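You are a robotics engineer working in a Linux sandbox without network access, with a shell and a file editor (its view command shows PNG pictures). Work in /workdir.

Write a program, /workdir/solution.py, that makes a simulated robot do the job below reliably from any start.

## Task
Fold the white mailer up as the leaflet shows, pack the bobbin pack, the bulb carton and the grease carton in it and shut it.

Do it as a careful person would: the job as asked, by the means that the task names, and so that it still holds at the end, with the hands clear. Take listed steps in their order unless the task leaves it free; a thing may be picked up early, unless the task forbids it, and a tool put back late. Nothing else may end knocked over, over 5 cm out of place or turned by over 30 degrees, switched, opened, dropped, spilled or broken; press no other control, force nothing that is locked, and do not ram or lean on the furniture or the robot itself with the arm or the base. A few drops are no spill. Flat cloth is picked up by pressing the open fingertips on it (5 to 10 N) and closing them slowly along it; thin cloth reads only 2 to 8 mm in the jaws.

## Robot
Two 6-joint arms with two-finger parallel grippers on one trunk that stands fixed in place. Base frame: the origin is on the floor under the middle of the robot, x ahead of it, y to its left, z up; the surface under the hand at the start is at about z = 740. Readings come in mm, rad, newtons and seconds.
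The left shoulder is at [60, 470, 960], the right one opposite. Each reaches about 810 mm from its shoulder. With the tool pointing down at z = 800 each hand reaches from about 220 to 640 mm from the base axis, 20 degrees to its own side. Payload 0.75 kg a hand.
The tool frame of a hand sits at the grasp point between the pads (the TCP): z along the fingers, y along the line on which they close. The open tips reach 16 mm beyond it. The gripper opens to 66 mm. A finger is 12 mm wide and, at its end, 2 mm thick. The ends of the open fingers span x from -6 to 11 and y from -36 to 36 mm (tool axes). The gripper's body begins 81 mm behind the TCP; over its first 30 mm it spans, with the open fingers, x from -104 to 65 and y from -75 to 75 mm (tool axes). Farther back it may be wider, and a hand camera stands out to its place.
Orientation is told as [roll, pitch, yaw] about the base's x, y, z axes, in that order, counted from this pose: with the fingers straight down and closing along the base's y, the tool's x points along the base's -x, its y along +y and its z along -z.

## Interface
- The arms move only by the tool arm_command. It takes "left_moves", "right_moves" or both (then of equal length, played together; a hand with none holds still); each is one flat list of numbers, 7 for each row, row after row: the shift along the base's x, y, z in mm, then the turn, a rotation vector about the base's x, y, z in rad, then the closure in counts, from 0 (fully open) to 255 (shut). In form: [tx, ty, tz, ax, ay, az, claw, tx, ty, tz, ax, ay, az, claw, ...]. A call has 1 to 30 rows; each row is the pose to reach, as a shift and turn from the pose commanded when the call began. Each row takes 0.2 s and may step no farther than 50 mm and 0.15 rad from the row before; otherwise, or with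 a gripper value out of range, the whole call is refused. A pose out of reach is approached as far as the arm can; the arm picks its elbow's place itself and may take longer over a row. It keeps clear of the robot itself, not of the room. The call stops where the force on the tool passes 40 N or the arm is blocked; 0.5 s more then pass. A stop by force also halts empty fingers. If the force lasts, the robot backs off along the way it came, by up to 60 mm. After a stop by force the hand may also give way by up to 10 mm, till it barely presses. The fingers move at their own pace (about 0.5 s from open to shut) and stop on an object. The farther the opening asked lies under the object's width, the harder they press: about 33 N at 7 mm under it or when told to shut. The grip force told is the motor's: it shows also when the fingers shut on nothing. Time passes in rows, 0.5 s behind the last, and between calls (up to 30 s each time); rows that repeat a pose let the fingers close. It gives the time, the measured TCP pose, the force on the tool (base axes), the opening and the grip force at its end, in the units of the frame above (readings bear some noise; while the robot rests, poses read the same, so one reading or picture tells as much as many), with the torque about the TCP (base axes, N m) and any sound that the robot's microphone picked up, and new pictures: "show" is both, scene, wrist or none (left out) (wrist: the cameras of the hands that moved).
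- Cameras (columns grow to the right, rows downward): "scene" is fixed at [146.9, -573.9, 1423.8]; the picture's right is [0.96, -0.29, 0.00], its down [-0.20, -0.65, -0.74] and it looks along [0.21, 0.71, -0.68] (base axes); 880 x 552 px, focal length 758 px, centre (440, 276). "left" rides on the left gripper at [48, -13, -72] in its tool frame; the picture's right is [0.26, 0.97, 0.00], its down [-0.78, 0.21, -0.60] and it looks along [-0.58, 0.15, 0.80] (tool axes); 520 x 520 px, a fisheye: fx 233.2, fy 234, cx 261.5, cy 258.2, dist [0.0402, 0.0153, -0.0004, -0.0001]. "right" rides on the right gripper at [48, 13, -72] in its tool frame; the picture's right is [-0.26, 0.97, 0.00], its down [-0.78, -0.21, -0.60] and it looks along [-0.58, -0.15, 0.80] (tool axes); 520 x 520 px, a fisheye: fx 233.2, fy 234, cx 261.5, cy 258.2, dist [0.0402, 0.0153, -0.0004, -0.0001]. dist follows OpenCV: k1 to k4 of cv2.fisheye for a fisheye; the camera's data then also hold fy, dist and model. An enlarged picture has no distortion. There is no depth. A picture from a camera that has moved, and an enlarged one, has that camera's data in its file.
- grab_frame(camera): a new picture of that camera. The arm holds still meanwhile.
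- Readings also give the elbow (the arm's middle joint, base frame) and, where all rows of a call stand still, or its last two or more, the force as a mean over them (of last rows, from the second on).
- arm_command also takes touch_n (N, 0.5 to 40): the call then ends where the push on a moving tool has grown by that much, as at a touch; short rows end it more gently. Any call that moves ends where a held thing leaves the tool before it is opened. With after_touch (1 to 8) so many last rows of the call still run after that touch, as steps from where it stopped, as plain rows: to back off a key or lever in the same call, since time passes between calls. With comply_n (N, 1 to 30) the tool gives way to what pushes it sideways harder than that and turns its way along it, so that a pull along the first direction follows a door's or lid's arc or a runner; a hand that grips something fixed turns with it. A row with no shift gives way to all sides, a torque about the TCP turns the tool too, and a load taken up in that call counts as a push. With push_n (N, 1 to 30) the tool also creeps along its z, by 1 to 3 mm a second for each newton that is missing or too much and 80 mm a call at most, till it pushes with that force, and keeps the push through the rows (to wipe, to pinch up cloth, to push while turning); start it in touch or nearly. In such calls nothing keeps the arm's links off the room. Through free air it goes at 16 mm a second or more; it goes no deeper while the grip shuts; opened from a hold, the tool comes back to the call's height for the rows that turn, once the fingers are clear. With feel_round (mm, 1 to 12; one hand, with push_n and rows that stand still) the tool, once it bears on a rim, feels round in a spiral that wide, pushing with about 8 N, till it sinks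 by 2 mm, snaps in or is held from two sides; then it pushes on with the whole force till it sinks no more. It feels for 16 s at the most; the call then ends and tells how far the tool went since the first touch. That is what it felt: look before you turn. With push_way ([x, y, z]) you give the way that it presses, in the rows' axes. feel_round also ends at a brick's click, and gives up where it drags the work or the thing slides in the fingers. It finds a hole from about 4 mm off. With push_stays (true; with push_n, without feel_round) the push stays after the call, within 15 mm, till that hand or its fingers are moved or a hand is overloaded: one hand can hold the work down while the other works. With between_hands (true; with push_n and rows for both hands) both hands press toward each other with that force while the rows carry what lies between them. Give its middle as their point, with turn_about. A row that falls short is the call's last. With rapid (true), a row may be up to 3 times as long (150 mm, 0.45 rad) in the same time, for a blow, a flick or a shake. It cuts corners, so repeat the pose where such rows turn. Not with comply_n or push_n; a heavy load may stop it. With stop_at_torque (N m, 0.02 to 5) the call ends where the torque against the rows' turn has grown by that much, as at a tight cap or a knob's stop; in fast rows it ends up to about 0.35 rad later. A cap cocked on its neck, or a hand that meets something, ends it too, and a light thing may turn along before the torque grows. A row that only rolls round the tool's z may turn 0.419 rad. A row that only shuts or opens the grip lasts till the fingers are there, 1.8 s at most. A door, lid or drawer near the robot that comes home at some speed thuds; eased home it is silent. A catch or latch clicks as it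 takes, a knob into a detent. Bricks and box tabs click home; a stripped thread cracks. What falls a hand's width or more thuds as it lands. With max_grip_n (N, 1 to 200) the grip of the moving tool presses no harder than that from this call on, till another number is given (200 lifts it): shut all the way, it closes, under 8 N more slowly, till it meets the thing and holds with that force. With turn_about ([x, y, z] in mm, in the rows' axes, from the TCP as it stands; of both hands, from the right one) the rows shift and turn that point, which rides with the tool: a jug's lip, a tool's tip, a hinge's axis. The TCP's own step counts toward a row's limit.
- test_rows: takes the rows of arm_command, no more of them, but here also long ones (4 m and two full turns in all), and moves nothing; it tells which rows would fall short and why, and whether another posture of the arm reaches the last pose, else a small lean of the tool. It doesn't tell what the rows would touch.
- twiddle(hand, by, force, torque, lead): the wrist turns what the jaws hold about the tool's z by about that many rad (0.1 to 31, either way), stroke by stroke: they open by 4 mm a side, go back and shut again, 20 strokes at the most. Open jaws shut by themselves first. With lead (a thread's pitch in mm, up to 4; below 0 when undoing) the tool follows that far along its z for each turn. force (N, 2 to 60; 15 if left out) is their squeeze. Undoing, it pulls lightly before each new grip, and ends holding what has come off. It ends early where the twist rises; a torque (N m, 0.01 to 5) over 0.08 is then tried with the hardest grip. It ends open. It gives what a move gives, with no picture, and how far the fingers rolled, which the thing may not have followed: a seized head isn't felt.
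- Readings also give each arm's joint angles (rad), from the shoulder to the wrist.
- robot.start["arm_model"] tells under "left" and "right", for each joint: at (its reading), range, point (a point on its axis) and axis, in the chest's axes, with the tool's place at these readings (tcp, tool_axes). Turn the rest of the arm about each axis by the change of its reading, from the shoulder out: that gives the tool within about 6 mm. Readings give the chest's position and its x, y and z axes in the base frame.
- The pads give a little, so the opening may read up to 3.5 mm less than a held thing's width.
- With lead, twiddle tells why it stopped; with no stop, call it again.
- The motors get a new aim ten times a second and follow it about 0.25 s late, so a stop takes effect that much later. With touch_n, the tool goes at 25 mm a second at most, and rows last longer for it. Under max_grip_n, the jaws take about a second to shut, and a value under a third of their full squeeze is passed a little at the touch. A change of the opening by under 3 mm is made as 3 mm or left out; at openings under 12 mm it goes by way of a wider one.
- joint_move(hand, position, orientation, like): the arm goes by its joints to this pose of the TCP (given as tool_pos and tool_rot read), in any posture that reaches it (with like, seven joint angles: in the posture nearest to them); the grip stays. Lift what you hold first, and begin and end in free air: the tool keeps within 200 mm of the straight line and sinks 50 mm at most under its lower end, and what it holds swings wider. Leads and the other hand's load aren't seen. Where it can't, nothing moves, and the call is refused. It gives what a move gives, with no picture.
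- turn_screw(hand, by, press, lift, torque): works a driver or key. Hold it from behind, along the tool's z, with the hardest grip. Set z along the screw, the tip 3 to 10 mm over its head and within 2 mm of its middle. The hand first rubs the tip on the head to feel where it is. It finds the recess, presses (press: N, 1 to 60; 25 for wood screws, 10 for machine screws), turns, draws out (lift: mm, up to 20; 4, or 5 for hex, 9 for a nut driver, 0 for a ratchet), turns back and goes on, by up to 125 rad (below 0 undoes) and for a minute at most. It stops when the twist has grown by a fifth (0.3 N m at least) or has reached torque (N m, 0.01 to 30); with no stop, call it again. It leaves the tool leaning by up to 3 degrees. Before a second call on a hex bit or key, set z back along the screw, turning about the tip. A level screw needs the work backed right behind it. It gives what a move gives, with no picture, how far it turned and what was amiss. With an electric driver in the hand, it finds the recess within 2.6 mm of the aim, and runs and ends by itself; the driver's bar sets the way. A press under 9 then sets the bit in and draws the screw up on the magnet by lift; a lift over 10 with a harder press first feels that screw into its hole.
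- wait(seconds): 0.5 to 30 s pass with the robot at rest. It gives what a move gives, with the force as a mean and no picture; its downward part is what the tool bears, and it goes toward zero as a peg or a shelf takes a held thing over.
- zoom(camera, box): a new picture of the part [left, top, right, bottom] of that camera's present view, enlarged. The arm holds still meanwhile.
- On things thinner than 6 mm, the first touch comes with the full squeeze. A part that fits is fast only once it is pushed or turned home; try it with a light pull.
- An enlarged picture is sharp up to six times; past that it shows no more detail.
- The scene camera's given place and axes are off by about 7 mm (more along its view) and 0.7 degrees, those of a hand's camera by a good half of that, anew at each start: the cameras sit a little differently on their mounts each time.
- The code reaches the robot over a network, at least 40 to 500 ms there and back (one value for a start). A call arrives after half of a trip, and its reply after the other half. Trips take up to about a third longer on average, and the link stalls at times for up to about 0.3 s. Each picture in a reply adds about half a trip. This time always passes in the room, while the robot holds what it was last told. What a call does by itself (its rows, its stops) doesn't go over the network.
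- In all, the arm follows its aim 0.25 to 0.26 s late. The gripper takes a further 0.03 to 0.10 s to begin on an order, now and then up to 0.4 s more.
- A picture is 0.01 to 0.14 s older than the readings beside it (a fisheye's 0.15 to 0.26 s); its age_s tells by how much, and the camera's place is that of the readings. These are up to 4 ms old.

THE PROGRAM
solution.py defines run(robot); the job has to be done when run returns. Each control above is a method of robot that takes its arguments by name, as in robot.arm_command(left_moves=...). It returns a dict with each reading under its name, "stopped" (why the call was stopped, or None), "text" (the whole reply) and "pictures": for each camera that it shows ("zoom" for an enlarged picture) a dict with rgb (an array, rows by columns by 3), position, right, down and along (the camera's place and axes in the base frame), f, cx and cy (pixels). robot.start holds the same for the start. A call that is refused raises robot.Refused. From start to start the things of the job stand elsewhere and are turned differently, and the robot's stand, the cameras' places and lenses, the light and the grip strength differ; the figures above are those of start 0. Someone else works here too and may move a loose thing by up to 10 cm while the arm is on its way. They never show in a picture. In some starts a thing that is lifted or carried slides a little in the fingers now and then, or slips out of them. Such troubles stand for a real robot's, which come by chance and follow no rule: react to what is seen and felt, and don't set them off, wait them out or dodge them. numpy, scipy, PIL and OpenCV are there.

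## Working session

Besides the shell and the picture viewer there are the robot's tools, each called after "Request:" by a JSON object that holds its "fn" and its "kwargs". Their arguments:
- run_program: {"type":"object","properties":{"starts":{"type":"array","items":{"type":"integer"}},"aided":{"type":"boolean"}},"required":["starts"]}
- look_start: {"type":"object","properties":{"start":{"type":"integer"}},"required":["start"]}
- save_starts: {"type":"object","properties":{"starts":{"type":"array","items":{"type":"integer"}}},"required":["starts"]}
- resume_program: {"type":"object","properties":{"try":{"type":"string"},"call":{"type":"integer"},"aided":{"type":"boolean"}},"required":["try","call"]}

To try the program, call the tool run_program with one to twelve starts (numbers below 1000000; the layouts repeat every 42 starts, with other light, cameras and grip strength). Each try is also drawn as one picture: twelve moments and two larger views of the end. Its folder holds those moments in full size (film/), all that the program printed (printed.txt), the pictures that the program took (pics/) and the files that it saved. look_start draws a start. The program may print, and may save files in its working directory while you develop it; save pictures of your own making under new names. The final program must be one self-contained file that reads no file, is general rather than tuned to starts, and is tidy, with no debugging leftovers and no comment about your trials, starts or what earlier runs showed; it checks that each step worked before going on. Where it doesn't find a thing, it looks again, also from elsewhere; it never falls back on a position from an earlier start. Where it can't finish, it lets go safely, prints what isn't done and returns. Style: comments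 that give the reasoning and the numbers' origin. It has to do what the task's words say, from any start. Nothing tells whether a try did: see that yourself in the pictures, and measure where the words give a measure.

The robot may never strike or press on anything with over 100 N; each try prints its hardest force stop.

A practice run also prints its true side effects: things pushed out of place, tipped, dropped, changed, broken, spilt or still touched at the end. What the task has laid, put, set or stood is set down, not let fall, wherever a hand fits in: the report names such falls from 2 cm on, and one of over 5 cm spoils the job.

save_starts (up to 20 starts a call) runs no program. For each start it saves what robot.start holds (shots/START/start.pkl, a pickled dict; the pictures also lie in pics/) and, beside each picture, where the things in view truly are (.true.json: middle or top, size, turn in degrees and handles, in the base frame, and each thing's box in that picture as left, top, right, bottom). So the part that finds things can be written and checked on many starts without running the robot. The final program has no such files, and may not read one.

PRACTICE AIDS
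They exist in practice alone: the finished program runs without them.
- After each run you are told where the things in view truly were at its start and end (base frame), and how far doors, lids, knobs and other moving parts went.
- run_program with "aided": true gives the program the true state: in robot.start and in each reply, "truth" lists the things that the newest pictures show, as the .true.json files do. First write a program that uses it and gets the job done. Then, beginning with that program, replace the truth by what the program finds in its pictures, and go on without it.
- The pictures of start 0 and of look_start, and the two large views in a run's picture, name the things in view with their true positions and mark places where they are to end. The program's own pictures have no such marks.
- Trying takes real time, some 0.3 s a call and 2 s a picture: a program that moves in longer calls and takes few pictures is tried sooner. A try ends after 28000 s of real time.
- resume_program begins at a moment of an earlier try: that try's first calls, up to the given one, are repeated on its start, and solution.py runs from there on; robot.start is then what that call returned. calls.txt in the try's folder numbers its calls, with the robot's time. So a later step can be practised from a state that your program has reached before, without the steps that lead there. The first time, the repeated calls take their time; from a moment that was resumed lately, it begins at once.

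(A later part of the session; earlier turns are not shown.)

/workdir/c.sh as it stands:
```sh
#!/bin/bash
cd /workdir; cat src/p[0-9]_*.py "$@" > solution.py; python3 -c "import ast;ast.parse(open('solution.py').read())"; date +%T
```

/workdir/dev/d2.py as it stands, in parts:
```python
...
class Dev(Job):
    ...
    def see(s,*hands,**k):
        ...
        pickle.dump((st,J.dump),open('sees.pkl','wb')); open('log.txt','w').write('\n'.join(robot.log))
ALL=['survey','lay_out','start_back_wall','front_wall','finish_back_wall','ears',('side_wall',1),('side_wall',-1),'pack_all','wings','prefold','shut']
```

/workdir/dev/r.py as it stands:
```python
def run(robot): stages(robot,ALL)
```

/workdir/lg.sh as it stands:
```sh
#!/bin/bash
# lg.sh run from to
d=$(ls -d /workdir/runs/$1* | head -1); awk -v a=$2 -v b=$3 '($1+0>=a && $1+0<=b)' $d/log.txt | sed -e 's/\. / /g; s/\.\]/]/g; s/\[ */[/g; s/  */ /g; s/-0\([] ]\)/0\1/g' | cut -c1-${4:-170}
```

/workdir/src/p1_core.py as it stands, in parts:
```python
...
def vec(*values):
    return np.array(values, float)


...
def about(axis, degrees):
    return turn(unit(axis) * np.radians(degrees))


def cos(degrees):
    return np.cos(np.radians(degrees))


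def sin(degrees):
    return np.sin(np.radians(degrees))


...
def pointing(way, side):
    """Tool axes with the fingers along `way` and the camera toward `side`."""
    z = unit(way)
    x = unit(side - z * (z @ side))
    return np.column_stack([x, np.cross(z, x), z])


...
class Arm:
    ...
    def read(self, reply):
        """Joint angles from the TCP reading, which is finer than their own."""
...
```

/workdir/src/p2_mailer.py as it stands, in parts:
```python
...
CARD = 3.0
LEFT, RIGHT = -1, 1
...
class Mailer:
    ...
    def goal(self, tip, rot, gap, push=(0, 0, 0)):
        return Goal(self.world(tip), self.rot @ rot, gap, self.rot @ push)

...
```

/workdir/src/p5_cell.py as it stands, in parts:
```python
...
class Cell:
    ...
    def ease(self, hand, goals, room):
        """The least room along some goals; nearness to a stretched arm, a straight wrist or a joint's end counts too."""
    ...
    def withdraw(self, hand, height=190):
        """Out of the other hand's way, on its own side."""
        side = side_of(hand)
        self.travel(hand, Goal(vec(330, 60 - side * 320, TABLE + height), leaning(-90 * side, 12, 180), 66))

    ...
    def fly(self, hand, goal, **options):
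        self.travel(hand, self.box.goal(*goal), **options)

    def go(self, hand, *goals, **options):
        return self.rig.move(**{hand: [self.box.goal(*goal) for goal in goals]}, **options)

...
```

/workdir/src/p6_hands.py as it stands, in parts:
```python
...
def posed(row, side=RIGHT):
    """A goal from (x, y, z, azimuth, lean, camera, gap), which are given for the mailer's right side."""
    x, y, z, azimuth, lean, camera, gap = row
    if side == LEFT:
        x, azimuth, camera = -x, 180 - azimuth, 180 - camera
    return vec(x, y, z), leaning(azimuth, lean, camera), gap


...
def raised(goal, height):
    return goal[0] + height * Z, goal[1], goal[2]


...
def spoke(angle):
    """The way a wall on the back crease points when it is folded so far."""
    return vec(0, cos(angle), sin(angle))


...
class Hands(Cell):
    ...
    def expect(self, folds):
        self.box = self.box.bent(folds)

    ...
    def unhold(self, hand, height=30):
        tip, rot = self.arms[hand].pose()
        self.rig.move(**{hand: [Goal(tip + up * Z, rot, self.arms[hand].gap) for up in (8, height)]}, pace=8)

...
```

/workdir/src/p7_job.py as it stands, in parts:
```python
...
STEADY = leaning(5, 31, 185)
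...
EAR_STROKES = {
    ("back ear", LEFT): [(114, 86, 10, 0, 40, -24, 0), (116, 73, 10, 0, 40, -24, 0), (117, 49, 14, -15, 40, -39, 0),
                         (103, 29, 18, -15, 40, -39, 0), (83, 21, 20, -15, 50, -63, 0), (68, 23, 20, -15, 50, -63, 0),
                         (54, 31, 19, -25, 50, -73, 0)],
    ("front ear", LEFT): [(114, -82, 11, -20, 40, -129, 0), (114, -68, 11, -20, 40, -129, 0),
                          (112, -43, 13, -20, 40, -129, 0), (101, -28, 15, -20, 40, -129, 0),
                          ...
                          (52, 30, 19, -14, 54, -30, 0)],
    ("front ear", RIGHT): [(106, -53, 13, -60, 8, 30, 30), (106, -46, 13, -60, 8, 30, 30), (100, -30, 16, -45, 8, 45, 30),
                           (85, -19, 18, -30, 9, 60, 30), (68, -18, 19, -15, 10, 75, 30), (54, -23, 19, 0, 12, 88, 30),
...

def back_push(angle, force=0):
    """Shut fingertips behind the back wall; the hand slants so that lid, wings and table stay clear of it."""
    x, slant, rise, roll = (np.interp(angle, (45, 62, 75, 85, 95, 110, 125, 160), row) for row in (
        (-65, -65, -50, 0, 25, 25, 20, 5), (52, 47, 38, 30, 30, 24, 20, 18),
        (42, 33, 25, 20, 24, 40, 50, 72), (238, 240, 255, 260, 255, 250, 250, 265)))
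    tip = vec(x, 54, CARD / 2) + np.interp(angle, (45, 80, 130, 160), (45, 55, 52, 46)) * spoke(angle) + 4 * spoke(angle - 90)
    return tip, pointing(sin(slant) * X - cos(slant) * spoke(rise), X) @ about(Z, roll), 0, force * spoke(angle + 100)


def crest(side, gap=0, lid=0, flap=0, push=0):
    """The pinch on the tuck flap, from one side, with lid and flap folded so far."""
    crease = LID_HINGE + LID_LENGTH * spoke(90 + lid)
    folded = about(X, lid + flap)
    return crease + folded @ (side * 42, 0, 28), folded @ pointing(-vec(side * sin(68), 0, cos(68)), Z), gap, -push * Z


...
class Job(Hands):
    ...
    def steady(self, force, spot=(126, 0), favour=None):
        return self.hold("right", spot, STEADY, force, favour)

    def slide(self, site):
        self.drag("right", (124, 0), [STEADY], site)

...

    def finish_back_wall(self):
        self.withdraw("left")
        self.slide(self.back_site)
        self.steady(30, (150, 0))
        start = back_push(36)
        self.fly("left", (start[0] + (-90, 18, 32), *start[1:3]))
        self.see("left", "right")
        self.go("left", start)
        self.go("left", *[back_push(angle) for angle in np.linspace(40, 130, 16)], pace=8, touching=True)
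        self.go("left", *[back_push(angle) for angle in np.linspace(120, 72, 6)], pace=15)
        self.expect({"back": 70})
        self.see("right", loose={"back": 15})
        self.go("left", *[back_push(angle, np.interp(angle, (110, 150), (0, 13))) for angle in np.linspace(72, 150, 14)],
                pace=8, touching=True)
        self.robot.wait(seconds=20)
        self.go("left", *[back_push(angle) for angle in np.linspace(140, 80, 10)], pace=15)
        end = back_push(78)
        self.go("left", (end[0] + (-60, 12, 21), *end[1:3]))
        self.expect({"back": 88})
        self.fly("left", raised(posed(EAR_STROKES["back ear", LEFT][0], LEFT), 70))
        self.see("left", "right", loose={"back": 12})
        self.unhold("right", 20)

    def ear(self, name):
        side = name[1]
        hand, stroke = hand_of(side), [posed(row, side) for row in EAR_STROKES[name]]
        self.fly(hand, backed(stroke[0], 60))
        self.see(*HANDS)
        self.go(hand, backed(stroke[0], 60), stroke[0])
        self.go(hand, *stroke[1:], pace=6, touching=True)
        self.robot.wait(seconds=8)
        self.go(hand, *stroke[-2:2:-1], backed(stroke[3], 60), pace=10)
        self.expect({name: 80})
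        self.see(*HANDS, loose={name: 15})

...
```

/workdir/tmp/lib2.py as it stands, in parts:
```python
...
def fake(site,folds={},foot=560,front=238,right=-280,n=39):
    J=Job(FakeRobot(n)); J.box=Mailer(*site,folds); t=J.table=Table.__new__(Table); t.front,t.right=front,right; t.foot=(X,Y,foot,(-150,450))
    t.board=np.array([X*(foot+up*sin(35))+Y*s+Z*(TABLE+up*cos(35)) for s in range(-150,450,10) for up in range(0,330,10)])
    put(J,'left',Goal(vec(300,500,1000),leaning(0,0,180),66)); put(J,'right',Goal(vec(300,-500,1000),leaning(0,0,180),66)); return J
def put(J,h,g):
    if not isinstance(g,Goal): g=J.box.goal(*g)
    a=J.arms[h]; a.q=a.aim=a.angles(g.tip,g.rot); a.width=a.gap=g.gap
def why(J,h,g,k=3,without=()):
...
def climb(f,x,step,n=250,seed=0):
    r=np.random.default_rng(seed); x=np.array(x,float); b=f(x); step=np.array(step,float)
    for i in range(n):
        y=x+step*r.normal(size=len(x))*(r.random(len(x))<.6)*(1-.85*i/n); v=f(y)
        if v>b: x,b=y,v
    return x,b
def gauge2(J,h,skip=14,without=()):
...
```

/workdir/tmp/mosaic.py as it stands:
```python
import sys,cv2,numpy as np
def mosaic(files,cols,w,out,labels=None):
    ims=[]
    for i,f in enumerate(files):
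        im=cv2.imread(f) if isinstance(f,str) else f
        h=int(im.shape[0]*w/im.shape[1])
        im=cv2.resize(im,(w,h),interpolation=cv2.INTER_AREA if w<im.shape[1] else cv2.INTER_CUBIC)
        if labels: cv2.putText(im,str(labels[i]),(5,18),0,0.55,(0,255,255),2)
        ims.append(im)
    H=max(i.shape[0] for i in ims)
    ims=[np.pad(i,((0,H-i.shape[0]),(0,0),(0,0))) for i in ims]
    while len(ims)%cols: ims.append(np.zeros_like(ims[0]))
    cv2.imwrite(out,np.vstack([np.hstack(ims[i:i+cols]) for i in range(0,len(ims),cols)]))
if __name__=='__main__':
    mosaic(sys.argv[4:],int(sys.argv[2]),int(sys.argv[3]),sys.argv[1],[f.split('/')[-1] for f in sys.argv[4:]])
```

```bash
cd /workdir && cat > tmp/t10.py <<'E'
from lib2 import *
def B(th,r,x,slant,rise,roll): return vec(x,54,1.5)+r*spoke(th)+4*spoke(th-90),pointing(sin(slant)*X-cos(slant)*spoke(rise),X)@about(Z,roll),0
prev=vec(52,38,240)
for th,r in((36,70),(45,69),(55,67),(65,64),(75,60),(85,56),(100,50),(115,44),(130,38)):
    rooms=[]
    for w,dt in((42,0),(60,-4)):
        J=fake((318,115,-90),{'back':max(38,th+dt),'front':87,('wing',-1):w},foot=560); put(J,'right',(vec(122,0,3),STEADY,66)); rooms.append(gauge2(J,'left'))
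    room=lambda q,g:min(r_(q,g) for r_ in rooms)
    f=lambda v:8*min(5,J.ease('left',[J.box.goal(*B(th,r,-62,*v))],room))-.004*((v-prev)**2).sum()
    v,b=climb(f,prev,(6,6,10),300); prev=v; print(th,r,v.round(),round(J.ease('left',[J.box.goal(*B(th,r,-62,*v))],room),1),why(J,'left',B(th,r,-62,*v)))
E
python3 tmp/t10.py
```

```text
36 70 [ 56.  37. 242.] -0.5 eye@88-table:-0 | f+@22-lid:1 | f+@22-(wing,-1):1
45 69 [ 59.  39. 253.] 0.4 f+@22-(wing,-1):0 | eye@88-table:4 | f+@22-lid:4
55 67 [ 66.  35. 245.] 1.5 f+@22-(wing,-1):2 | eye@88-table:2 | f+@22-lid:4
65 64 [ 69.  34. 245.] 2.6 f-@22-(wing,-1):3 | eye@88-table:3 | f+@22-lid:6
75 60 [ 61.  23. 249.] 5.0 f-@22-(wing,-1):5 | eye@88-table:5 | f+@22-lid:7
85 56 [ 51.  23. 249.] 5.0 f-@22-(wing,-1):7 | eye@88-table:8 | f-@22-lid:8
100 50 [ 49.  24. 251.] 5.0 f-@22-(back ear,-1):6 | eye@88-table:6 | f-@22-back:10
115 44 [ 43.  28. 251.] 5.0 eye@88-table:5 | f-@22-(back ear,-1):7 | f-@22-back:10
130 38 [ 38.  33. 251.] 5.0 eye@88-table:5 | f-@22-(back ear,-1):9 | f-@22-back:12
```

```bash
cd /workdir && python3 - <<'E'
import re
p='src/p7_job.py'; s=open(p).read()
a=s.index('def back_push'); b=s.index('def crest')
s=s[:a]+'''BACK_LIFT = [(36, -69, 70, 52, 37, 242), (55, -69, 67, 55, 30, 246), (75, -69, 60, 54, 24, 249),
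             (90, -69, 54, 49, 23, 250), (130, -69, 38, 38, 33, 251)]
BACK_PRESS = [(45, -65, 45, 52, 42, 238), (62, -65, 50, 47, 33, 240), (75, -50, 54, 38, 25, 255), (85, 0, 55, 30, 20, 260),
              (95, 25, 54, 30, 24, 255), (110, 25, 53, 24, 40, 250), (125, 20, 52, 20, 50, 250), (160, 5, 46, 18, 72, 265)]


def back_push(table, angle, force=0):
    """Shut fingertips behind the back wall; the hand slants so that lid, wings and table stay clear of it."""
    angles, *columns = zip(*table)
    x, radius, slant, rise, roll = (np.interp(angle, angles, column) for column in columns)
    tip = vec(x, 54, CARD / 2) + radius * spoke(angle) + 4 * spoke(angle - 90)
    return tip, pointing(sin(slant) * X - cos(slant) * spoke(rise), X) @ about(Z, roll), 0, force * spoke(angle + 100)


'''+s[b:]
a=s.index('    def finish_back_wall'); b=s.index('    def ear(self')
s=s[:a]+'''    def lift_back_wall(self):
        self.withdraw("left")
        self.slide(self.back_site)
        self.steady(30, (122, 0))
        start = back_push(BACK_LIFT, 33)
        self.fly("left", (start[0] + (-90, 18, 32), *start[1:3]))
        self.see("left", "right")
        self.go("left", start)
        for a, b in ((40, 70), (75, 95), (100, 115), (120, 135)):
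            self.go("left", *[back_push(BACK_LIFT, angle) for angle in np.linspace(a, b, 4)], pace=8, touching=True)
        self.robot.wait(seconds=10)
        end = back_push(BACK_LIFT, 55)
        self.go("left", *[back_push(BACK_LIFT, angle) for angle in np.linspace(120, 55, 6)], (end[0] + (-90, 18, 32), *end[1:3]), pace=15)
        self.expect({"back": 70})
        self.see("left", "right", loose={"back": 15})
        self.unhold("right", 14)

    def press_back_wall(self):
        self.slide(self.back_site)
        self.steady(30, (150, 0))
        self.see("left", "right")
        first = min(self.box.folds["back"] - 4, 85)
        self.go("left", back_push(BACK_PRESS, min(first, 62)))
        self.go("left", *[back_push(BACK_PRESS, angle, np.interp(angle, (110, 150), (0, 13))) for angle in np.linspace(66, 150, 15)],
                pace=8, touching=True)
        self.robot.wait(seconds=20)
        self.go("left", *[back_push(BACK_PRESS, angle) for angle in np.linspace(140, 80, 10)], pace=15)
        end = back_push(BACK_PRESS, 78)
        self.go("left", (end[0] + (-60, 12, 21), *end[1:3]))
        self.expect({"back": 88})
        self.fly("left", raised(posed(EAR_STROKES["back ear", LEFT][0], LEFT), 70))
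        self.see("left", "right", loose={"back": 12})
        self.unhold("right", 20)

'''+s[b:]
open(p,'w').write(s)
p='dev/d2.py'; s=open(p).read(); s=s.replace("'finish_back_wall'","'lift_back_wall','press_back_wall'"); open(p,'w').write(s)
E
echo "def run(robot): stages(robot,ALL[4:6],'/workdir/runs/084_start39/front_wall.pkl')" > dev/r.py; ./c.sh dev/d2.py dev/r.py
```

```text
05:18:36
```

Request:
{"fn": "resume_program", "kwargs": {"try": "084_start39", "call": 206, "aided": true}}

```text
start 39: the program ran to its end; ended at 778 s after 45 calls; force stops 0; side effects: none; picture: runs/085_start39/film.png
truly, at the start (base frame, mm): white mailer middle [320.0, 115.0, 741.0], turned -90.0 degrees; bobbin pack middle [511.0, -94.0, 748.0], turned -104.0 degrees; white mailer inside top [324.0, 115.0, 743.0], turned -90.0 degrees; bulb carton middle [423.0, -125.0, 753.0], turned 169.0 degrees; grease carton middle [324.0, -195.0, 750.0], turned -52.0 degrees; white mailer left back ear middle [399.0, 219.0, 741.0], turned to 0.0 degrees (shut 90.0, open 0.0); white mailer back wall middle [400.0, 115.0, 741.0], turned to -0.0 degrees (shut 90.0, open 0.0); white mailer left outer wall middle [319.0, 225.0, 741.0], turned to -0.0 degrees (shut 90.0, open 0.0); white mailer left lid wing middle [480.0, 207.0, 741.0], turned to 0.0 degrees (shut 90.0, open 0.0); white mailer left wall top middle [319.0, 255.0, 741.0], turned to 0.0 degrees (shut 90.0, open 0.0); white mailer lid middle [479.0, 115.0, 741.0], turned to -0.0 degrees (shut 90.0, open 0.0); white mailer left inner wall middle [319.0, 284.0, 741.0], turned to 0.0 degrees (shut 90.0, open 0.0); white mailer left front ear middle [240.0, 218.0, 741.0], turned to -0.0 degrees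 (shut 90.0, open 0.0); white mailer front wall middle [239.0, 115.0, 741.0], turned to -0.0 degrees (shut 90.0, open 0.0); white mailer right back ear middle [399.0, 12.0, 741.0], turned to 0.0 degrees (shut 90.0, open 0.0); white mailer right lid wing middle [480.0, 24.0, 741.0], turned to 0.0 degrees (shut 90.0, open 0.0)
truly, at the end (base frame, mm): white mailer middle [313.0, 106.0, 742.0], turned -92.0 degrees; bobbin pack middle [511.0, -94.0, 748.0], turned -104.0 degrees; white mailer inside top [317.0, 106.0, 743.0], turned -92.0 degrees; bulb carton middle [408.0, -239.0, 753.0], turned 104.0 degrees; grease carton middle [324.0, -195.0, 750.0], turned -52.0 degrees; white mailer right inner wall middle [307.0, -63.0, 742.0], turned to 0.1 degrees (shut 90.0, open 0.0); white mailer right wall top middle [308.0, -34.0, 742.0], turned to -0.1 degrees (shut 90.0, open 0.0); white mailer right outer wall middle [309.0, -4.0, 742.0], turned to 0.0 degrees (shut 90.0, open 0.0); white mailer left lid wing middle [361.0, 191.0, 848.0], turned to 41.4 degrees (shut 90.0, open 0.0); white mailer left back ear middle [377.0, 207.0, 766.0], turned to -13.5 degrees (shut 90.0, open 0.0); white mailer right back ear middle [370.0, 1.0, 766.0], turned to -13.5 degrees (shut 90.0, open 0.0); white mailer right front ear middle [246.0, 5.0, 765.0], turned to -9.1 degrees (shut 90.0, open 0.0); white mailer right lid wing middle [368.0, 13.0, 848.0], turned to 0.2 degrees (shut 90.0, open 0.0); white mailer left wall top middle [318.0, 246.0, 742.0], turned to 0.0 degrees (shut 90.0, open 0.0); white mailer left outer wall middle [317.0, 216.0, 742.0], turned to 0.0 degrees (shut 90.0, open 0.0); white mailer lid middle [371.0, 104.0, 847.0], turned to 0.2 degrees (shut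 90.0, open 0.0)
truly, parts that move: white mailer left back ear turns from 90 (shut) to 0 (open) degrees: 0 at the start, -28 to 0.1 on the way, -13.5 at the end; white mailer back wall turns from 90 (shut) to 0 (open) degrees: -0 at the start, -0 to 148.3 on the way, 88.4 at the end; white mailer left outer wall turns from 90 (shut) to 0 (open) degrees: -0 at the start, -0 to 0.4 on the way, 0 at the end; white mailer left lid wing turns from 90 (shut) to 0 (open) degrees: 0 at the start, 0 to 89.7 on the way, 41.4 at the end; white mailer left wall top turns from 90 (shut) to 0 (open) degrees: 0 at the start, -0.1 to 0 on the way, 0 at the end; white mailer lid turns from 90 (shut) to 0 (open) degrees: -0 at the start, -0.5 to 2.1 on the way, 0.2 at the end; white mailer left inner wall turns from 90 (shut) to 0 (open) degrees: 0 at the start, -0.1 to 0 on the way, -0 at the end; white mailer left front ear turns from 90 (shut) to 0 (open) degrees: -0 at the start, -22.6 to 0.1 on the way, -9.3 at the end
== lift_back_wall 235 57s [319. 113. -92.] front87 back61 feL-9 wL51 feR-9 beR-8
== press_back_wall 251 53s [317. 113. -92.] front77 back88 feL-9 beL-14 wL41 feR-9 beR-14
```

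```bash
cd /workdir && ./lg.sh 085 218 252 170
```

```text
219 hold r[123.6 -1.7 12.7] g66 F[1 1 3] [0 0 0] t0 front87 back39 feL-9 wL52 feR-9
220 hold r[118.3 1.3 5.4] g66 F[-6 4 25] [1 2 0] t0 front87 back39 feL-9 wL52 feR-9
221 hold r[118.7 1.2 5.5] g66 F[0 -2 22] [1 1 0] t0 front87 back39 feL-9 wL52 feR-9
222 lift_back_wall l[-209.7 74.3 125.5] g31 F[0 -9 2] [1 1 0] t0 front87 back39 feL-9 wL51 feR-9
223 lift_back_wall l[-159.3 131.7 68.5] g0 F[0 -10 4] [1 1 0] t0 front87 back39 feL-9 wL51 feR-9
223 SEE lift_back_wall err [0.5 0.1 -0.7] 
226 lift_back_wall l[-67.7 113.7 34.7] g0 F[-3 -10 4] [0 0 0] t0 front87 back39 feL-9 wL51 feR-9
227 lift_back_wall l[-72.2 82.4 60.4] g0 F[1 9 -7] [0 0 0] t3 front87 back63 feL-9 wL51 feR-9 oR2
228 lift_back_wall l[-73.1 59 55.5] g0 F[3 12 0] [0 0 0] t0 front87 back86 feL-9 wL51 feR-9
229 lift_back_wall l[-72.9 46.3 47.1] g0 F[2 13 0] [0 0 0] t0 front87 back102 feL-9 wL51 feR-9 beR-10
230 lift_back_wall l[-72.9 41.7 37.7] g0 F[2 13 0] [-1 0 0] t0 front87 back111 feL-9 wL51 feR-9 beR-18
232 lift_back_wall l[-160 115.9 87.7] g0 F[1 -1 -5] [-2 0 0] t0 front87 back61 feL-9 wL51 feR-9 beR-8
232 SEE lift_back_wall err [-0.9 0.2 0.4] back54/61 beR-0/-8
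235 unhold r[119.1 1.3 20 ] g66 F[-7 4 -6] [-1 -1 0] t0 front87 back61 feL-9 wL51 feR-9 beR-8
236 hold r[149.2 2.5 13.3] g66 F[-9 5 -6] [-1 -1 0] t0 front87 back61 feL-9 wL51 feR-9 beR-8
237 hold r[150.1 0.8 5.6] g66 F[-1 2 24] [-1 0 0] t0 front87 back61 feL-9 wL51 feR-9 beR-8
237 SEE press_back_wall err [-1.3 -1 0 ] 
240 press_back_wall l[-64.8 82.1 40.1] g0 F[-3 -9 4] [0 0 0] t0 front87 back61 feL-9 wL51 feR-9 beR-8
241 press_back_wall l[22.6 44.8 53.7] g0 F[7 14 -5] [0 0 0] t0 front87 back104 feL-9 wL51 feR-9 beR-8
242 press_back_wall l[17.3 13.9 33.1] g0 F[7 8 11] [0 0 0] t0 front80 back144 feL-9 beL-14 wL41 feR-9 beR-16
244 press_back_wall l[19.7 56 56.2] g0 F[-6 -14 5] [-1 0 0] t0 front77 back90 feL-9 beL-14 wL41 feR-9 beR-14
245 press_back_wall l[-25 66.2 53.8] g0 F[6 13 -7] [-1 0 0] t0 front77 back88 feL-9 beL-14 wL41 feR-9 beR-14
246 press_back_wall l[-94.9 81.1 75 ] g0 F[3 13 -6] [-1 0 0] t0 front77 back88 feL-9 beL-14 wL41 feR-9 beR-14
247 press_back_wall l[-109 85.5 78.4] g0 F[1 9 -5] [-1 0 0] t0 front77 back88 feL-9 beL-14 wL41 feR-9 beR-14
248 press_back_wall l[-114.1 87.3 79.5] g0 F[2 7 -4] [-1 0 0] t0 front77 back88 feL-9 beL-14 wL41 feR-9 beR-14
248 SEE press_back_wall err [0.1 -1.4 0 ] front87/77 beL-0/-14 wL51/41 beR-8/-14
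251 unhold r[152 -0.3 25.8] g66 F[-4 5 -6] [-2 -4 0] t0 front77 back88 feL-9 beL-14 wL41 feR-9 beR-14
```

```bash
cd /workdir && echo "def run(robot): stages(robot,ALL[6:],'/workdir/runs/085_start39/press_back_wall.pkl')" > dev/r.py; ./c.sh dev/d2.py dev/r.py; tail -3 runs/085_start39/calls.txt
```

```text
05:27:19
249 775.0 s grab_frame
250 775.2 s grab_frame
251 777.9 s arm_command
```

Request:
{"fn": "resume_program", "kwargs": {"try": "085_start39", "call": 251, "aided": true}}

```text
start 39: the program ran to its end; ended at 1179 s after 149 calls; force stops 4, the hardest at 43 N; side effects: none; picture: runs/086_start39/film.png
truly, at the start (base frame, mm): white mailer middle [320.0, 115.0, 741.0], turned -90.0 degrees; bobbin pack middle [511.0, -94.0, 748.0], turned -104.0 degrees; white mailer inside top [324.0, 115.0, 743.0], turned -90.0 degrees; bulb carton middle [423.0, -125.0, 753.0], turned 169.0 degrees; grease carton middle [324.0, -195.0, 750.0], turned -52.0 degrees; white mailer left back ear middle [399.0, 219.0, 741.0], turned to 0.0 degrees (shut 90.0, open 0.0); white mailer back wall middle [400.0, 115.0, 741.0], turned to -0.0 degrees (shut 90.0, open 0.0); white mailer left outer wall middle [319.0, 225.0, 741.0], turned to -0.0 degrees (shut 90.0, open 0.0); white mailer left lid wing middle [480.0, 207.0, 741.0], turned to 0.0 degrees (shut 90.0, open 0.0); white mailer left wall top middle [319.0, 255.0, 741.0], turned to 0.0 degrees (shut 90.0, open 0.0); white mailer lid middle [479.0, 115.0, 741.0], turned to -0.0 degrees (shut 90.0, open 0.0); white mailer left inner wall middle [319.0, 284.0, 741.0], turned to 0.0 degrees (shut 90.0, open 0.0); white mailer left front ear middle [240.0, 218.0, 741.0], turned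 to -0.0 degrees (shut 90.0, open 0.0); white mailer front wall middle [239.0, 115.0, 741.0], turned to -0.0 degrees (shut 90.0, open 0.0); white mailer right back ear middle [399.0, 12.0, 741.0], turned to 0.0 degrees (shut 90.0, open 0.0); white mailer right lid wing middle [480.0, 24.0, 741.0], turned to 0.0 degrees (shut 90.0, open 0.0)
truly, at the end (base frame, mm): white mailer middle [407.0, 63.0, 741.0], turned -66.0 degrees; bobbin pack middle [527.0, -93.0, 748.0], turned -112.0 degrees; white mailer inside top [411.0, 65.0, 743.0], turned -66.0 degrees; bulb carton middle [408.0, -239.0, 753.0], turned 104.0 degrees; grease carton middle [324.0, -195.0, 750.0], turned -52.0 degrees; white mailer right front ear middle [409.0, -41.0, 769.0], turned to 48.2 degrees (shut 90.0, open 0.0); white mailer front wall middle [354.0, 39.0, 767.0], turned to 80.8 degrees (shut 90.0, open 0.0); white mailer right inner wall middle [462.0, -59.0, 775.0], turned to 0.9 degrees (shut 90.0, open 0.0); white mailer right back ear middle [481.0, 6.0, 774.0], turned to 85.0 degrees (shut 90.0, open 0.0); white mailer right outer wall middle [452.0, -38.0, 742.0], turned to 1.0 degrees (shut 90.0, open 0.0); white mailer right wall top middle [463.0, -61.0, 746.0], turned to 92.3 degrees (shut 90.0, open 0.0); white mailer right lid wing middle [538.0, 21.0, 837.0], turned to 0.1 degrees (shut 90.0, open 0.0); white mailer back wall middle [467.0, 90.0, 765.0], turned to 63.6 degrees (shut 90.0, open 0.0); white mailer lid middle [500.0, 104.0, 836.0], turned to -0.8 degrees (shut 90.0, open 0.0); white mailer left front ear middle [342.0, 124.0, 770.0], turned to 84.9 degrees (shut 90.0, open 0.0); white mailer left back ear middle [414.0, 157.0, 774.0], turned to 81.2 degrees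 (shut 90.0, open 0.0)
truly, parts that move: white mailer left back ear turns from 90 (shut) to 0 (open) degrees: 0 at the start, -28 to 138.7 on the way, 81.2 at the end; white mailer back wall turns from 90 (shut) to 0 (open) degrees: -0 at the start, -0 to 148.3 on the way, 63.6 at the end; white mailer left outer wall turns from 90 (shut) to 0 (open) degrees: -0 at the start, -0.2 to 91.1 on the way, 39.9 at the end; white mailer left lid wing turns from 90 (shut) to 0 (open) degrees: 0 at the start, 0 to 51.2 on the way, 45.9 at the end; white mailer left wall top turns from 90 (shut) to 0 (open) degrees: 0 at the start, -0.1 to 68.4 on the way, 37.8 at the end; white mailer lid turns from 90 (shut) to 0 (open) degrees: -0 at the start, -2.5 to 0.4 on the way, -0.8 at the end; white mailer left inner wall turns from 90 (shut) to 0 (open) degrees: 0 at the start, -0.1 to 11.1 on the way, 6.4 at the end; white mailer left front ear turns from 90 (shut) to 0 (open) degrees: -0 at the start, -9.5 to 143.4 on the way, 84.9 at the end
  !307 stopped in row 4 (right hand): the force  
== ears 313 190s [382. 139. -78.] front72 back80 feL85 beL82 wL44 feR25 beR85
== side_wall1 350 129s [365. 103. -93.] front87 back80 feL85 beL81 iL2 wL44 feR48 beR85 tR93
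  !377 stopped in row 14 (left hand): the force  
  !378 stopped in row 8 (left hand): the force   
  !379 stopped in row 4 (left hand): the force   
== side_wall-1 400 176s [385.  70. -62.] front81 back64 feL85 beL81 oL40 tL38 iL6 wL46 feR48 beR85 tR92
UNFINISHED 400 the bobbin pack lies where no hand can take it front81 back64 feL85 beL81 oL40 tL38 iL6 wL46 feR48 beR85 tR92
```

```bash
cd /workdir && ./lg.sh 086 252 345 175
```

```text
252 withdraw l[-250.5 14.3 177.3] g58 F[1 7 0] [-2 -4 0] t0 front77 back88 feL-9 beL-14 wL41 feR-9 beR-14
253 withdraw l[-266.9 5.7 190.3] g66 F[1 7 0] [-2 -4 0] t0 front77 back88 feL-9 beL-14 wL41 feR-9 beR-14
254 drag r[121.8 0.4 55.3] g66 F[2 -1 -5] [-2 -4 0] t0 front77 back88 feL-9 beL-14 wL41 feR-9 beR-14
254 SEE drag err [-0.3 -0.1 -0.3] 
256 hold r[123.9 1.9 13.7] g66 F[7 -4 5] [0 0 0] t0 front77 back88 feL-9 beL-14 wL41 feR-9 beR-14
257 hold r[122.1 1.2 5.8] g66 F[-6 6 15] [1 1 0] t0 front77 back88 feL-9 beL-14 wL41 feR-9 beR-14
258 hold r[123.8 0.1 5.6] g66 F[-1 -1 13] [-1 -1 0] t0 front77 back88 feL-9 beL-14 wL41 feR-9 beR-14
259 hold r[123.9 0.1 5.5] g66 F[-1 2 17] [-1 -1 0] t0 front77 back88 feL-9 beL-14 wL41 feR-9 beR-14
260 drag r[115.4 48.7 5.3] g66 F[6 -12 18] [43 6 2] t0 front77 back86 feL-9 beL-14 wL42 feR-9 beR-14
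261 drag r[119 56.3 5.5] g66 F[1 -11 17] [50 3 2] t0 front77 back86 feL-9 beL-14 wL42 feR-9 beR-14
262 drag r[120.1 59 5.4] g66 F[0 -10 17] [52 1 3] t0 front77 back86 feL-9 beL-14 wL42 feR-9 beR-14
263 drag r[123.2 -0.4 5.5] g66 F[-4 6 16] [-4 0 0] t0 front77 back86 feL-9 beL-14 wL42 feR-9 beR-14
264 unhold r[124.2 -1.5 56.9] g66 F[-3 4 -6] [-6 -2 0] t0 front77 back86 feL-9 beL-14 wL42 feR-9 beR-14
264 SEE drag err [-0.1 0.1 0 ] 
266 hold r[128 -2.7 11.3] g66 F[6 -5 4] [0 0 0] t0 front77 back86 feL-9 beL-14 wL42 feR-9 beR-14
267 hold r[123.3 1.4 5.5] g66 F[-1 1 20] [1 2 1] t0 front77 back86 feL-9 beL-14 wL42 feR-9 beR-14
268 ear l[-172.8 67.6 78.6] g11 F[-2 -6 3] [1 2 1] t0 front77 back86 feL-9 beL-14 wL42 feR-9 beR-14
269 ear l[-151.5 85.4 55.8] g0 F[-3 -6 3] [1 2 1] t0 front77 back86 feL-9 beL-14 wL42 feR-9 beR-14
269 SEE ear err [-0.1 -1 -0.7] 
272 ear l[-114.9 84.8 9.5] g0 F[-2 -6 5] [0 0 0] t0 front77 back86 feL-9 beL-14 wL42 feR-9 beR-14
273 ear l[-66.4 23.1 19.8] g0 F[1 3 1] [0 0 0] t0 front77 back82 feL-10 beL118 wL42 feR-9 beR-14
274 ear l[-55 29 17.9] g0 F[1 4 -6] [0 0 0] t0 front77 back80 feL-10 beL139 wL42 feR-9 beR-14
276 ear l[-140.6 19 64.8] g0 F[2 6 -6] [0 0 0] t0 front77 back80 feL-10 beL81 wL42 feR-9 beR-14
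276 SEE ear err [-0.6 -0.9 -0.5] back86/80 beL86/81
279 ear l[-150.1 -95.8 56 ] g0 F[2 6 -4] [0 0 0] t0 front77 back80 feL-10 beL81 wL42 feR-9 beR-14
279 SEE ear err [-0.9 -1 -0.5] 
282 ear l[-113.2 -80.1 11.5] g0 F[-4 -3 5] [0 -1 0] t0 front77 back80 feL-8 beL81 wL42 feR-9 beR-14
283 ear l[-56.9 -28.9 16.5] g0 F[-5 -3 5] [0 -1 0] t0 front81 back80 feL143 beL81 wL42 feR-9 beR-13
285 ear l[-139.3 -41.9 60.4] g0 F[3 5 -6] [0 -1 0] t0 front81 back80 feL85 beL81 wL42 feR-9 beR-13
285 SEE ear err [-1.3 -0.7 -0.5] front76/81
288 unhold r[124 -3 34.4] g66 F[-8 7 -6] [-1 -1 -1] t0 front81 back80 feL85 beL81 wL42 feR-9 beR-13
289 hold l[-124.1 -2.9 17.3] g62 F[-3 -6 3] [-1 -1 -1] t0 front81 back80 feL85 beL81 wL42 feR-9 beR-13
290 hold l[-122.8 -1.3 14.6] g66 F[-4 -7 2] [-1 -1 -1] t0 front81 back80 feL85 beL81 wL42 feR-9 beR-13
291 hold l[-123.9 2.5 5.7] g66 F[0 2 25] [1 -2 -1] t0 front81 back80 feL85 beL81 wL42 feR-9 beR-13
292 hold l[-124.1 2.5 5.5] g66 F[1 -1 24] [1 -2 -1] t0 front81 back80 feL85 beL81 wL42 feR-9 beR-13
293 ear r[149 73.9 85.7] g12 F[6 -8 2] [1 -2 -1] t0 front81 back80 feL85 beL81 wL42 feR-9 beR-13
294 ear r[154.5 90.7 58.8] g0 F[0 -1 2] [1 -2 -1] t0 front81 back80 feL85 beL81 wL42 feR-9 beR-13
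294 SEE ear err [0 -0.6 0.3] 
297 ear r[118.5 85.4 12.1] g0 F[8 -11 5] [0 0 0] t0 front81 back80 feL85 beL81 wL42 feR-9 beR-13
298 ear r[76.5 21.8 18.5] g0 F[1 1 3] [0 0 0] t0 front81 back86 feL85 beL81 wL42 feR-9 beR103
299 ear r[51.1 28.4 17.6] g0 F[7 -5 6] [0 0 0] t0 front81 back81 feL85 beL81 wL42 feR-9 beR143
301 ear r[144.7 24.9 64.6] g0 F[-8 7 -5] [0 0 0] t0 front81 back81 feL85 beL81 wL42 feR-9 beR85
301 SEE ear err [-0.3 0 0.2] 
304 ear r[109.4 -59.4 72.1] g30 F[11 -5 1] [0 0 0] t0 front81 back81 feL85 beL81 wL42 feR-9 beR85
304 SEE ear err [-0.8 0.2 0.1] 
307 ear r[104.6 -55.9 43 ] g30 F[1 -1 4] [1 2 1] t0 front78 back81 feL85 beL81 wL42 feR-6 beR85
308 ear r[47.6 -24.1 20.5] g30 F[19 -9 3] [17 32 13] t0 front72 back80 feL85 beL89 wL42 feR52 beR85
310 ear r[94.1 -26.2 79.7] g30 F[-13 8 -3] [14 32 12] t0 front72 back80 feL85 beL88 wL42 feR25 beR85
310 SEE ear err [-15.7 -31.7 -9.7] front81/72 beL81/88 feR79/25
313 unhold l[-87.7 16.1 51 ] g66 F[-1 1 -5] [1 -9 -2] t0 front72 back80 feL85 beL82 wL44 feR25 beR85
314 withdraw r[301 -119.3 158.3] g57 F[-5 8 -1] [1 -9 -2] t0 front75 back80 feL85 beL81 wL44 feR25 beR85
315 withdraw r[378.1 -135.6 191.3] g66 F[-3 8 0] [1 -10 -2] t0 front75 back80 feL85 beL81 wL44 feR25 beR85
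316 grab l[-66.4 -46 83.6] g34 F[-5 -4 1] [1 -10 -2] t0 front75 back80 feL85 beL81 wL44 feR25 beR85
317 grab l[-56.9 -55.6 76.1] g31 F[-3 -2 3] [1 -10 -2] t0 front75 back80 feL85 beL81 wL44 feR25 beR85
317 SEE grab err [-0.1 -1.4 0.2] beL88/81
319 grab l[-33 -58.1 38.7] g31 F[-4 -2 5] [0 0 0] t0 front75 back80 feL85 beL81 wL44 feR25 beR85
320 grab l[-32 -57 38.7] g31 F[-4 -4 3] [0 0 0] t0 front75 back80 feL85 beL81 wL44 feR25 beR85
321 grab l[-31.6 -57.3 38.9] g3 F[-2 -3 1] [-2 -1 0] t0 front89 back79 feL85 beL81 wL44 feR25 beR85
322 carry l[-31.6 -57.4 47.5] g3 F[2 1 -6] [-2 -1 0] t4 front85 back79 feL85 beL81 wL44 feR25 beR85
323 carry l[-33 -57.5 46.7] g3 F[-5 -6 2] [-2 1 0] t4 front85 back79 feL85 beL81 wL44 feR25 beR85
324 roll_wall r[273.2 -23.5 114 ] g18 F[2 -1 3] [-1 0 -1] t4 front84 back79 feL85 beL81 wL44 feR25 beR85
325 roll_wall r[233.5 -13.3 92.1] g0 F[5 -7 4] [-1 0 -1] t4 front84 back79 feL85 beL81 wL44 feR25 beR85
325 SEE roll_wall err [-1.8 0.4 0.2] front75/84
327 roll_wall l[-41.6 -58.7 59.6] g3 F[2 2 3] [-3 3 0] t12 front86 back79 feL85 beL81 oL6 tL3 iL2 wL44 feR25 beR85
328 roll_wall r[208.1 -15 33.1] g0 F[5 -5 4] [-4 3 0] t12 front86 back79 feL85 beL81 oL6 tL3 iL2 wL44 feR25 beR85
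329 roll_wall r[177.1 -14.9 36.7] g0 F[7 -6 3] [-4 3 0] t12 front86 back79 feL85 beL81 oL6 tL3 iL2 wL44 feR25 beR85
330 roll_wall l[-32.7 -53.9 40.8] g3 F[-3 -2 10] r[156.5 -12.5 48.2] g0 F[4 0 -7] [3 0 1] t2 front88 back79 feL85 beL81 oL2 iL2 wL44 feR25 beR85 oR4 tR52 iR12
331 roll_wall r[112 -21.5 58.9] g58 F[12 -7 2] [2 1 0] t0 front87 back79 feL85 beL81 iL2 wL44 feR25 beR85 oR4 tR75 iR7
332 roll_wall r[71.5 -13.5 18 ] g32 F[5 0 4] [8 8 2] t0 front88 back80 feL85 beL81 iL2 wL44 feR100 beR99 tR154 iR8
333 lock_wall r[75.8 -18.8 18.3] g16 F[-10 4 -2] [5 3 0] t0 front86 back80 feL85 beL81 iL2 wL44 feR101 beR101 tR157 iR9
334 lock_wall r[77.4 -20.9 20.9] g11 F[-9 3 -2] [3 0 0] t1 front85 back80 feL85 beL81 iL2 wL44 feR99 beR99 oR-4 tR157 iR9
335 lock_wall r[75.5 -23.7 24 ] g4 F[4 -1 1] [2 -2 -1] t1 front85 back80 feL85 beL81 iL2 wL44 feR98 beR98 oR-4 tR157 iR8
336 lock_wall r[74.4 -26.1 21.4] g4 F[-4 2 11] [1 -2 -2] t0 front86 back80 feL85 beL81 iL2 wL44 feR101 beR100 tR156 iR8
337 lock_wall r[74.3 -25.6 20.4] g4 F[-7 3 20] [0 -2 -1] t0 front87 back80 feL85 beL81 iL2 wL44 feR101 beR100 tR156 iR8
338 lock_wall r[74.2 -25.6 19.6] g4 F[-12 6 9] [0 -2 -1] t0 front88 back80 feL85 beL81 iL2 wL44 feR101 beR100 tR156 iR8
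339 lock_wall r[74.5 -26.2 19.4] g4 F[-10 3 2] [0 -2 -1] t0 front88 back80 feL85 beL81 iL2 wL44 feR101 beR100 tR156 iR8
340 lock_wall r[76.8 -32.1 82 ] g30 F[-6 4 -3] [-5 -7 -2] t1 front88 back80 feL85 beL81 iL2 wL44 feR58 beR85 oR-2 tR93
341 lock_wall r[76.8 -17.6 79.8] g0 F[15 -8 -1] [-5 -6 -2] t0 front88 back80 feL85 beL81 iL2 wL44 feR58 beR85 oR-2 tR93
341 SEE lock_wall err [2.3 7.9 5.7] feR25/58 oR90/-2 iR90/1
343 lock_wall r[76.6 -18.6 65.2] g0 F[-18 9 -3] [0 0 0] t0 front88 back80 feL85 beL81 iL2 wL44 feR58 beR85 tR93
344 lock_wall r[78 -17.4 63.7] g0 F[14 -8 2] [0 0 0] t0 front88 back80 feL85 beL81 iL2 wL44 feR58 beR85 tR93
345 lock_wall r[78.1 -17.6 63.4] g0 F[15 -7 1] [0 0 0] t0 front88 back80 feL85 beL81 iL2 wL44 feR58 beR85 tR93
```

```bash
cd /workdir && python3 - <<'E'
p='src/p7_job.py'; s=open(p).read()
s=s.replace("[(106, -53, 13, -60, 8, 30, 30), (106, -46","[(106, -62, 13, -60, 8, 30, 46), (106, -46")
open(p,'w').write(s)
E
./c.sh dev/d2.py dev/r.py
```

```text
05:39:05
```

Request:
{"fn": "resume_program", "kwargs": {"try": "085_start39", "call": 251, "aided": true}}

```text
start 39: the program ran to its end; ended at 1176 s after 152 calls; force stops 0; side effects: none; picture: runs/087_start39/film.png
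truly, at the start (base frame, mm): white mailer middle [320.0, 115.0, 741.0], turned -90.0 degrees; bobbin pack middle [511.0, -94.0, 748.0], turned -104.0 degrees; white mailer inside top [324.0, 115.0, 743.0], turned -90.0 degrees; bulb carton middle [423.0, -125.0, 753.0], turned 169.0 degrees; grease carton middle [324.0, -195.0, 750.0], turned -52.0 degrees; white mailer left back ear middle [399.0, 219.0, 741.0], turned to 0.0 degrees (shut 90.0, open 0.0); white mailer back wall middle [400.0, 115.0, 741.0], turned to -0.0 degrees (shut 90.0, open 0.0); white mailer left outer wall middle [319.0, 225.0, 741.0], turned to -0.0 degrees (shut 90.0, open 0.0); white mailer left lid wing middle [480.0, 207.0, 741.0], turned to 0.0 degrees (shut 90.0, open 0.0); white mailer left wall top middle [319.0, 255.0, 741.0], turned to 0.0 degrees (shut 90.0, open 0.0); white mailer lid middle [479.0, 115.0, 741.0], turned to -0.0 degrees (shut 90.0, open 0.0); white mailer left inner wall middle [319.0, 284.0, 741.0], turned to 0.0 degrees (shut 90.0, open 0.0); white mailer left front ear middle [240.0, 218.0, 741.0], turned to -0.0 degrees (shut 90.0, open 0.0); white mailer front wall middle [239.0, 115.0, 741.0], turned to -0.0 degrees (shut 90.0, open 0.0); white mailer right back ear middle [399.0, 12.0, 741.0], turned to 0.0 degrees (shut 90.0, open 0.0); white mailer right lid wing middle [480.0, 24.0, 741.0], turned to 0.0 degrees (shut 90.0, open 0.0)
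truly, at the end (base frame, mm): white mailer middle [386.0, 60.0, 741.0], turned -62.0 degrees; bobbin pack middle [511.0, -94.0, 748.0], turned -104.0 degrees; white mailer inside top [390.0, 62.0, 743.0], turned -62.0 degrees; bulb carton middle [408.0, -239.0, 753.0], turned 104.0 degrees; grease carton middle [324.0, -195.0, 750.0], turned -52.0 degrees; white mailer right front ear middle [398.0, -28.0, 767.0], turned to 83.2 degrees (shut 90.0, open 0.0); white mailer right inner wall middle [436.0, -34.0, 796.0], turned to 67.8 degrees (shut 90.0, open 0.0); white mailer front wall middle [338.0, 34.0, 768.0], turned to 88.7 degrees (shut 90.0, open 0.0); white mailer right wall top middle [446.0, -51.0, 777.0], turned to 37.1 degrees (shut 90.0, open 0.0); white mailer right outer wall middle [436.0, -32.0, 758.0], turned to 37.6 degrees (shut 90.0, open 0.0); white mailer right back ear middle [452.0, 3.0, 767.0], turned to 85.3 degrees (shut 90.0, open 0.0); white mailer right lid wing middle [479.0, 7.0, 848.0], turned to 0.1 degrees (shut 90.0, open 0.0); white mailer lid middle [436.0, 87.0, 847.0], turned to 0.5 degrees (shut 90.0, open 0.0); white mailer back wall middle [435.0, 86.0, 768.0], turned to 88.1 degrees (shut 90.0, open 0.0); white mailer left front ear middle [321.0, 116.0, 767.0], turned to 89.4 degrees (shut 90.0, open 0.0); white mailer left wall top middle [348.0, 131.0, 795.0], turned to 88.7 degrees (shut 90.0, open 0.0)
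truly, parts that move: white mailer left back ear turns from 90 (shut) to 0 (open) degrees: 0 at the start, -13.5 to 141 on the way, 89.4 at the end; white mailer back wall turns from 90 (shut) to 0 (open) degrees: -0 at the start, -0 to 88.9 on the way, 88.1 at the end; white mailer left outer wall turns from 90 (shut) to 0 (open) degrees: -0 at the start, -0.2 to 90 on the way, 89.4 at the end; white mailer left lid wing turns from 90 (shut) to 0 (open) degrees: 0 at the start, -5.5 to 41.7 on the way, 5.1 at the end; white mailer left wall top turns from 90 (shut) to 0 (open) degrees: 0 at the start, 0 to 93.2 on the way, 88.7 at the end; white mailer lid turns from 90 (shut) to 0 (open) degrees: -0 at the start, -1.4 to 1.5 on the way, 0.5 at the end; white mailer left inner wall turns from 90 (shut) to 0 (open) degrees: 0 at the start, -0.1 to 108.8 on the way, 90.5 at the end; white mailer left front ear turns from 90 (shut) to 0 (open) degrees: -0 at the start, -9.5 to 144.5 on the way, 89.4 at the end
== ears 313 142s [368. 108. -91.] front83 back80 feL85 beL83 wL42 feR80 beR86
== side_wall1 351 79s [369. 106. -93.] front87 back82 feL85 beL82 iL2 wL42 feR84 beR86 oR49 tR37 iR68
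  !385  click, click 
== side_wall-1 403 136s [385.  70. -62.] front89 back88 feL89 beL89 oL89 tL89 iL90 wL5 feR83 beR85 oR38 tR37 iR68
UNFINISHED 403 the bobbin pack lies where no hand can take it front89 back88 feL89 beL89 oL89 tL89 iL90 wL5 feR83 beR85 oR38 tR37 iR68
```

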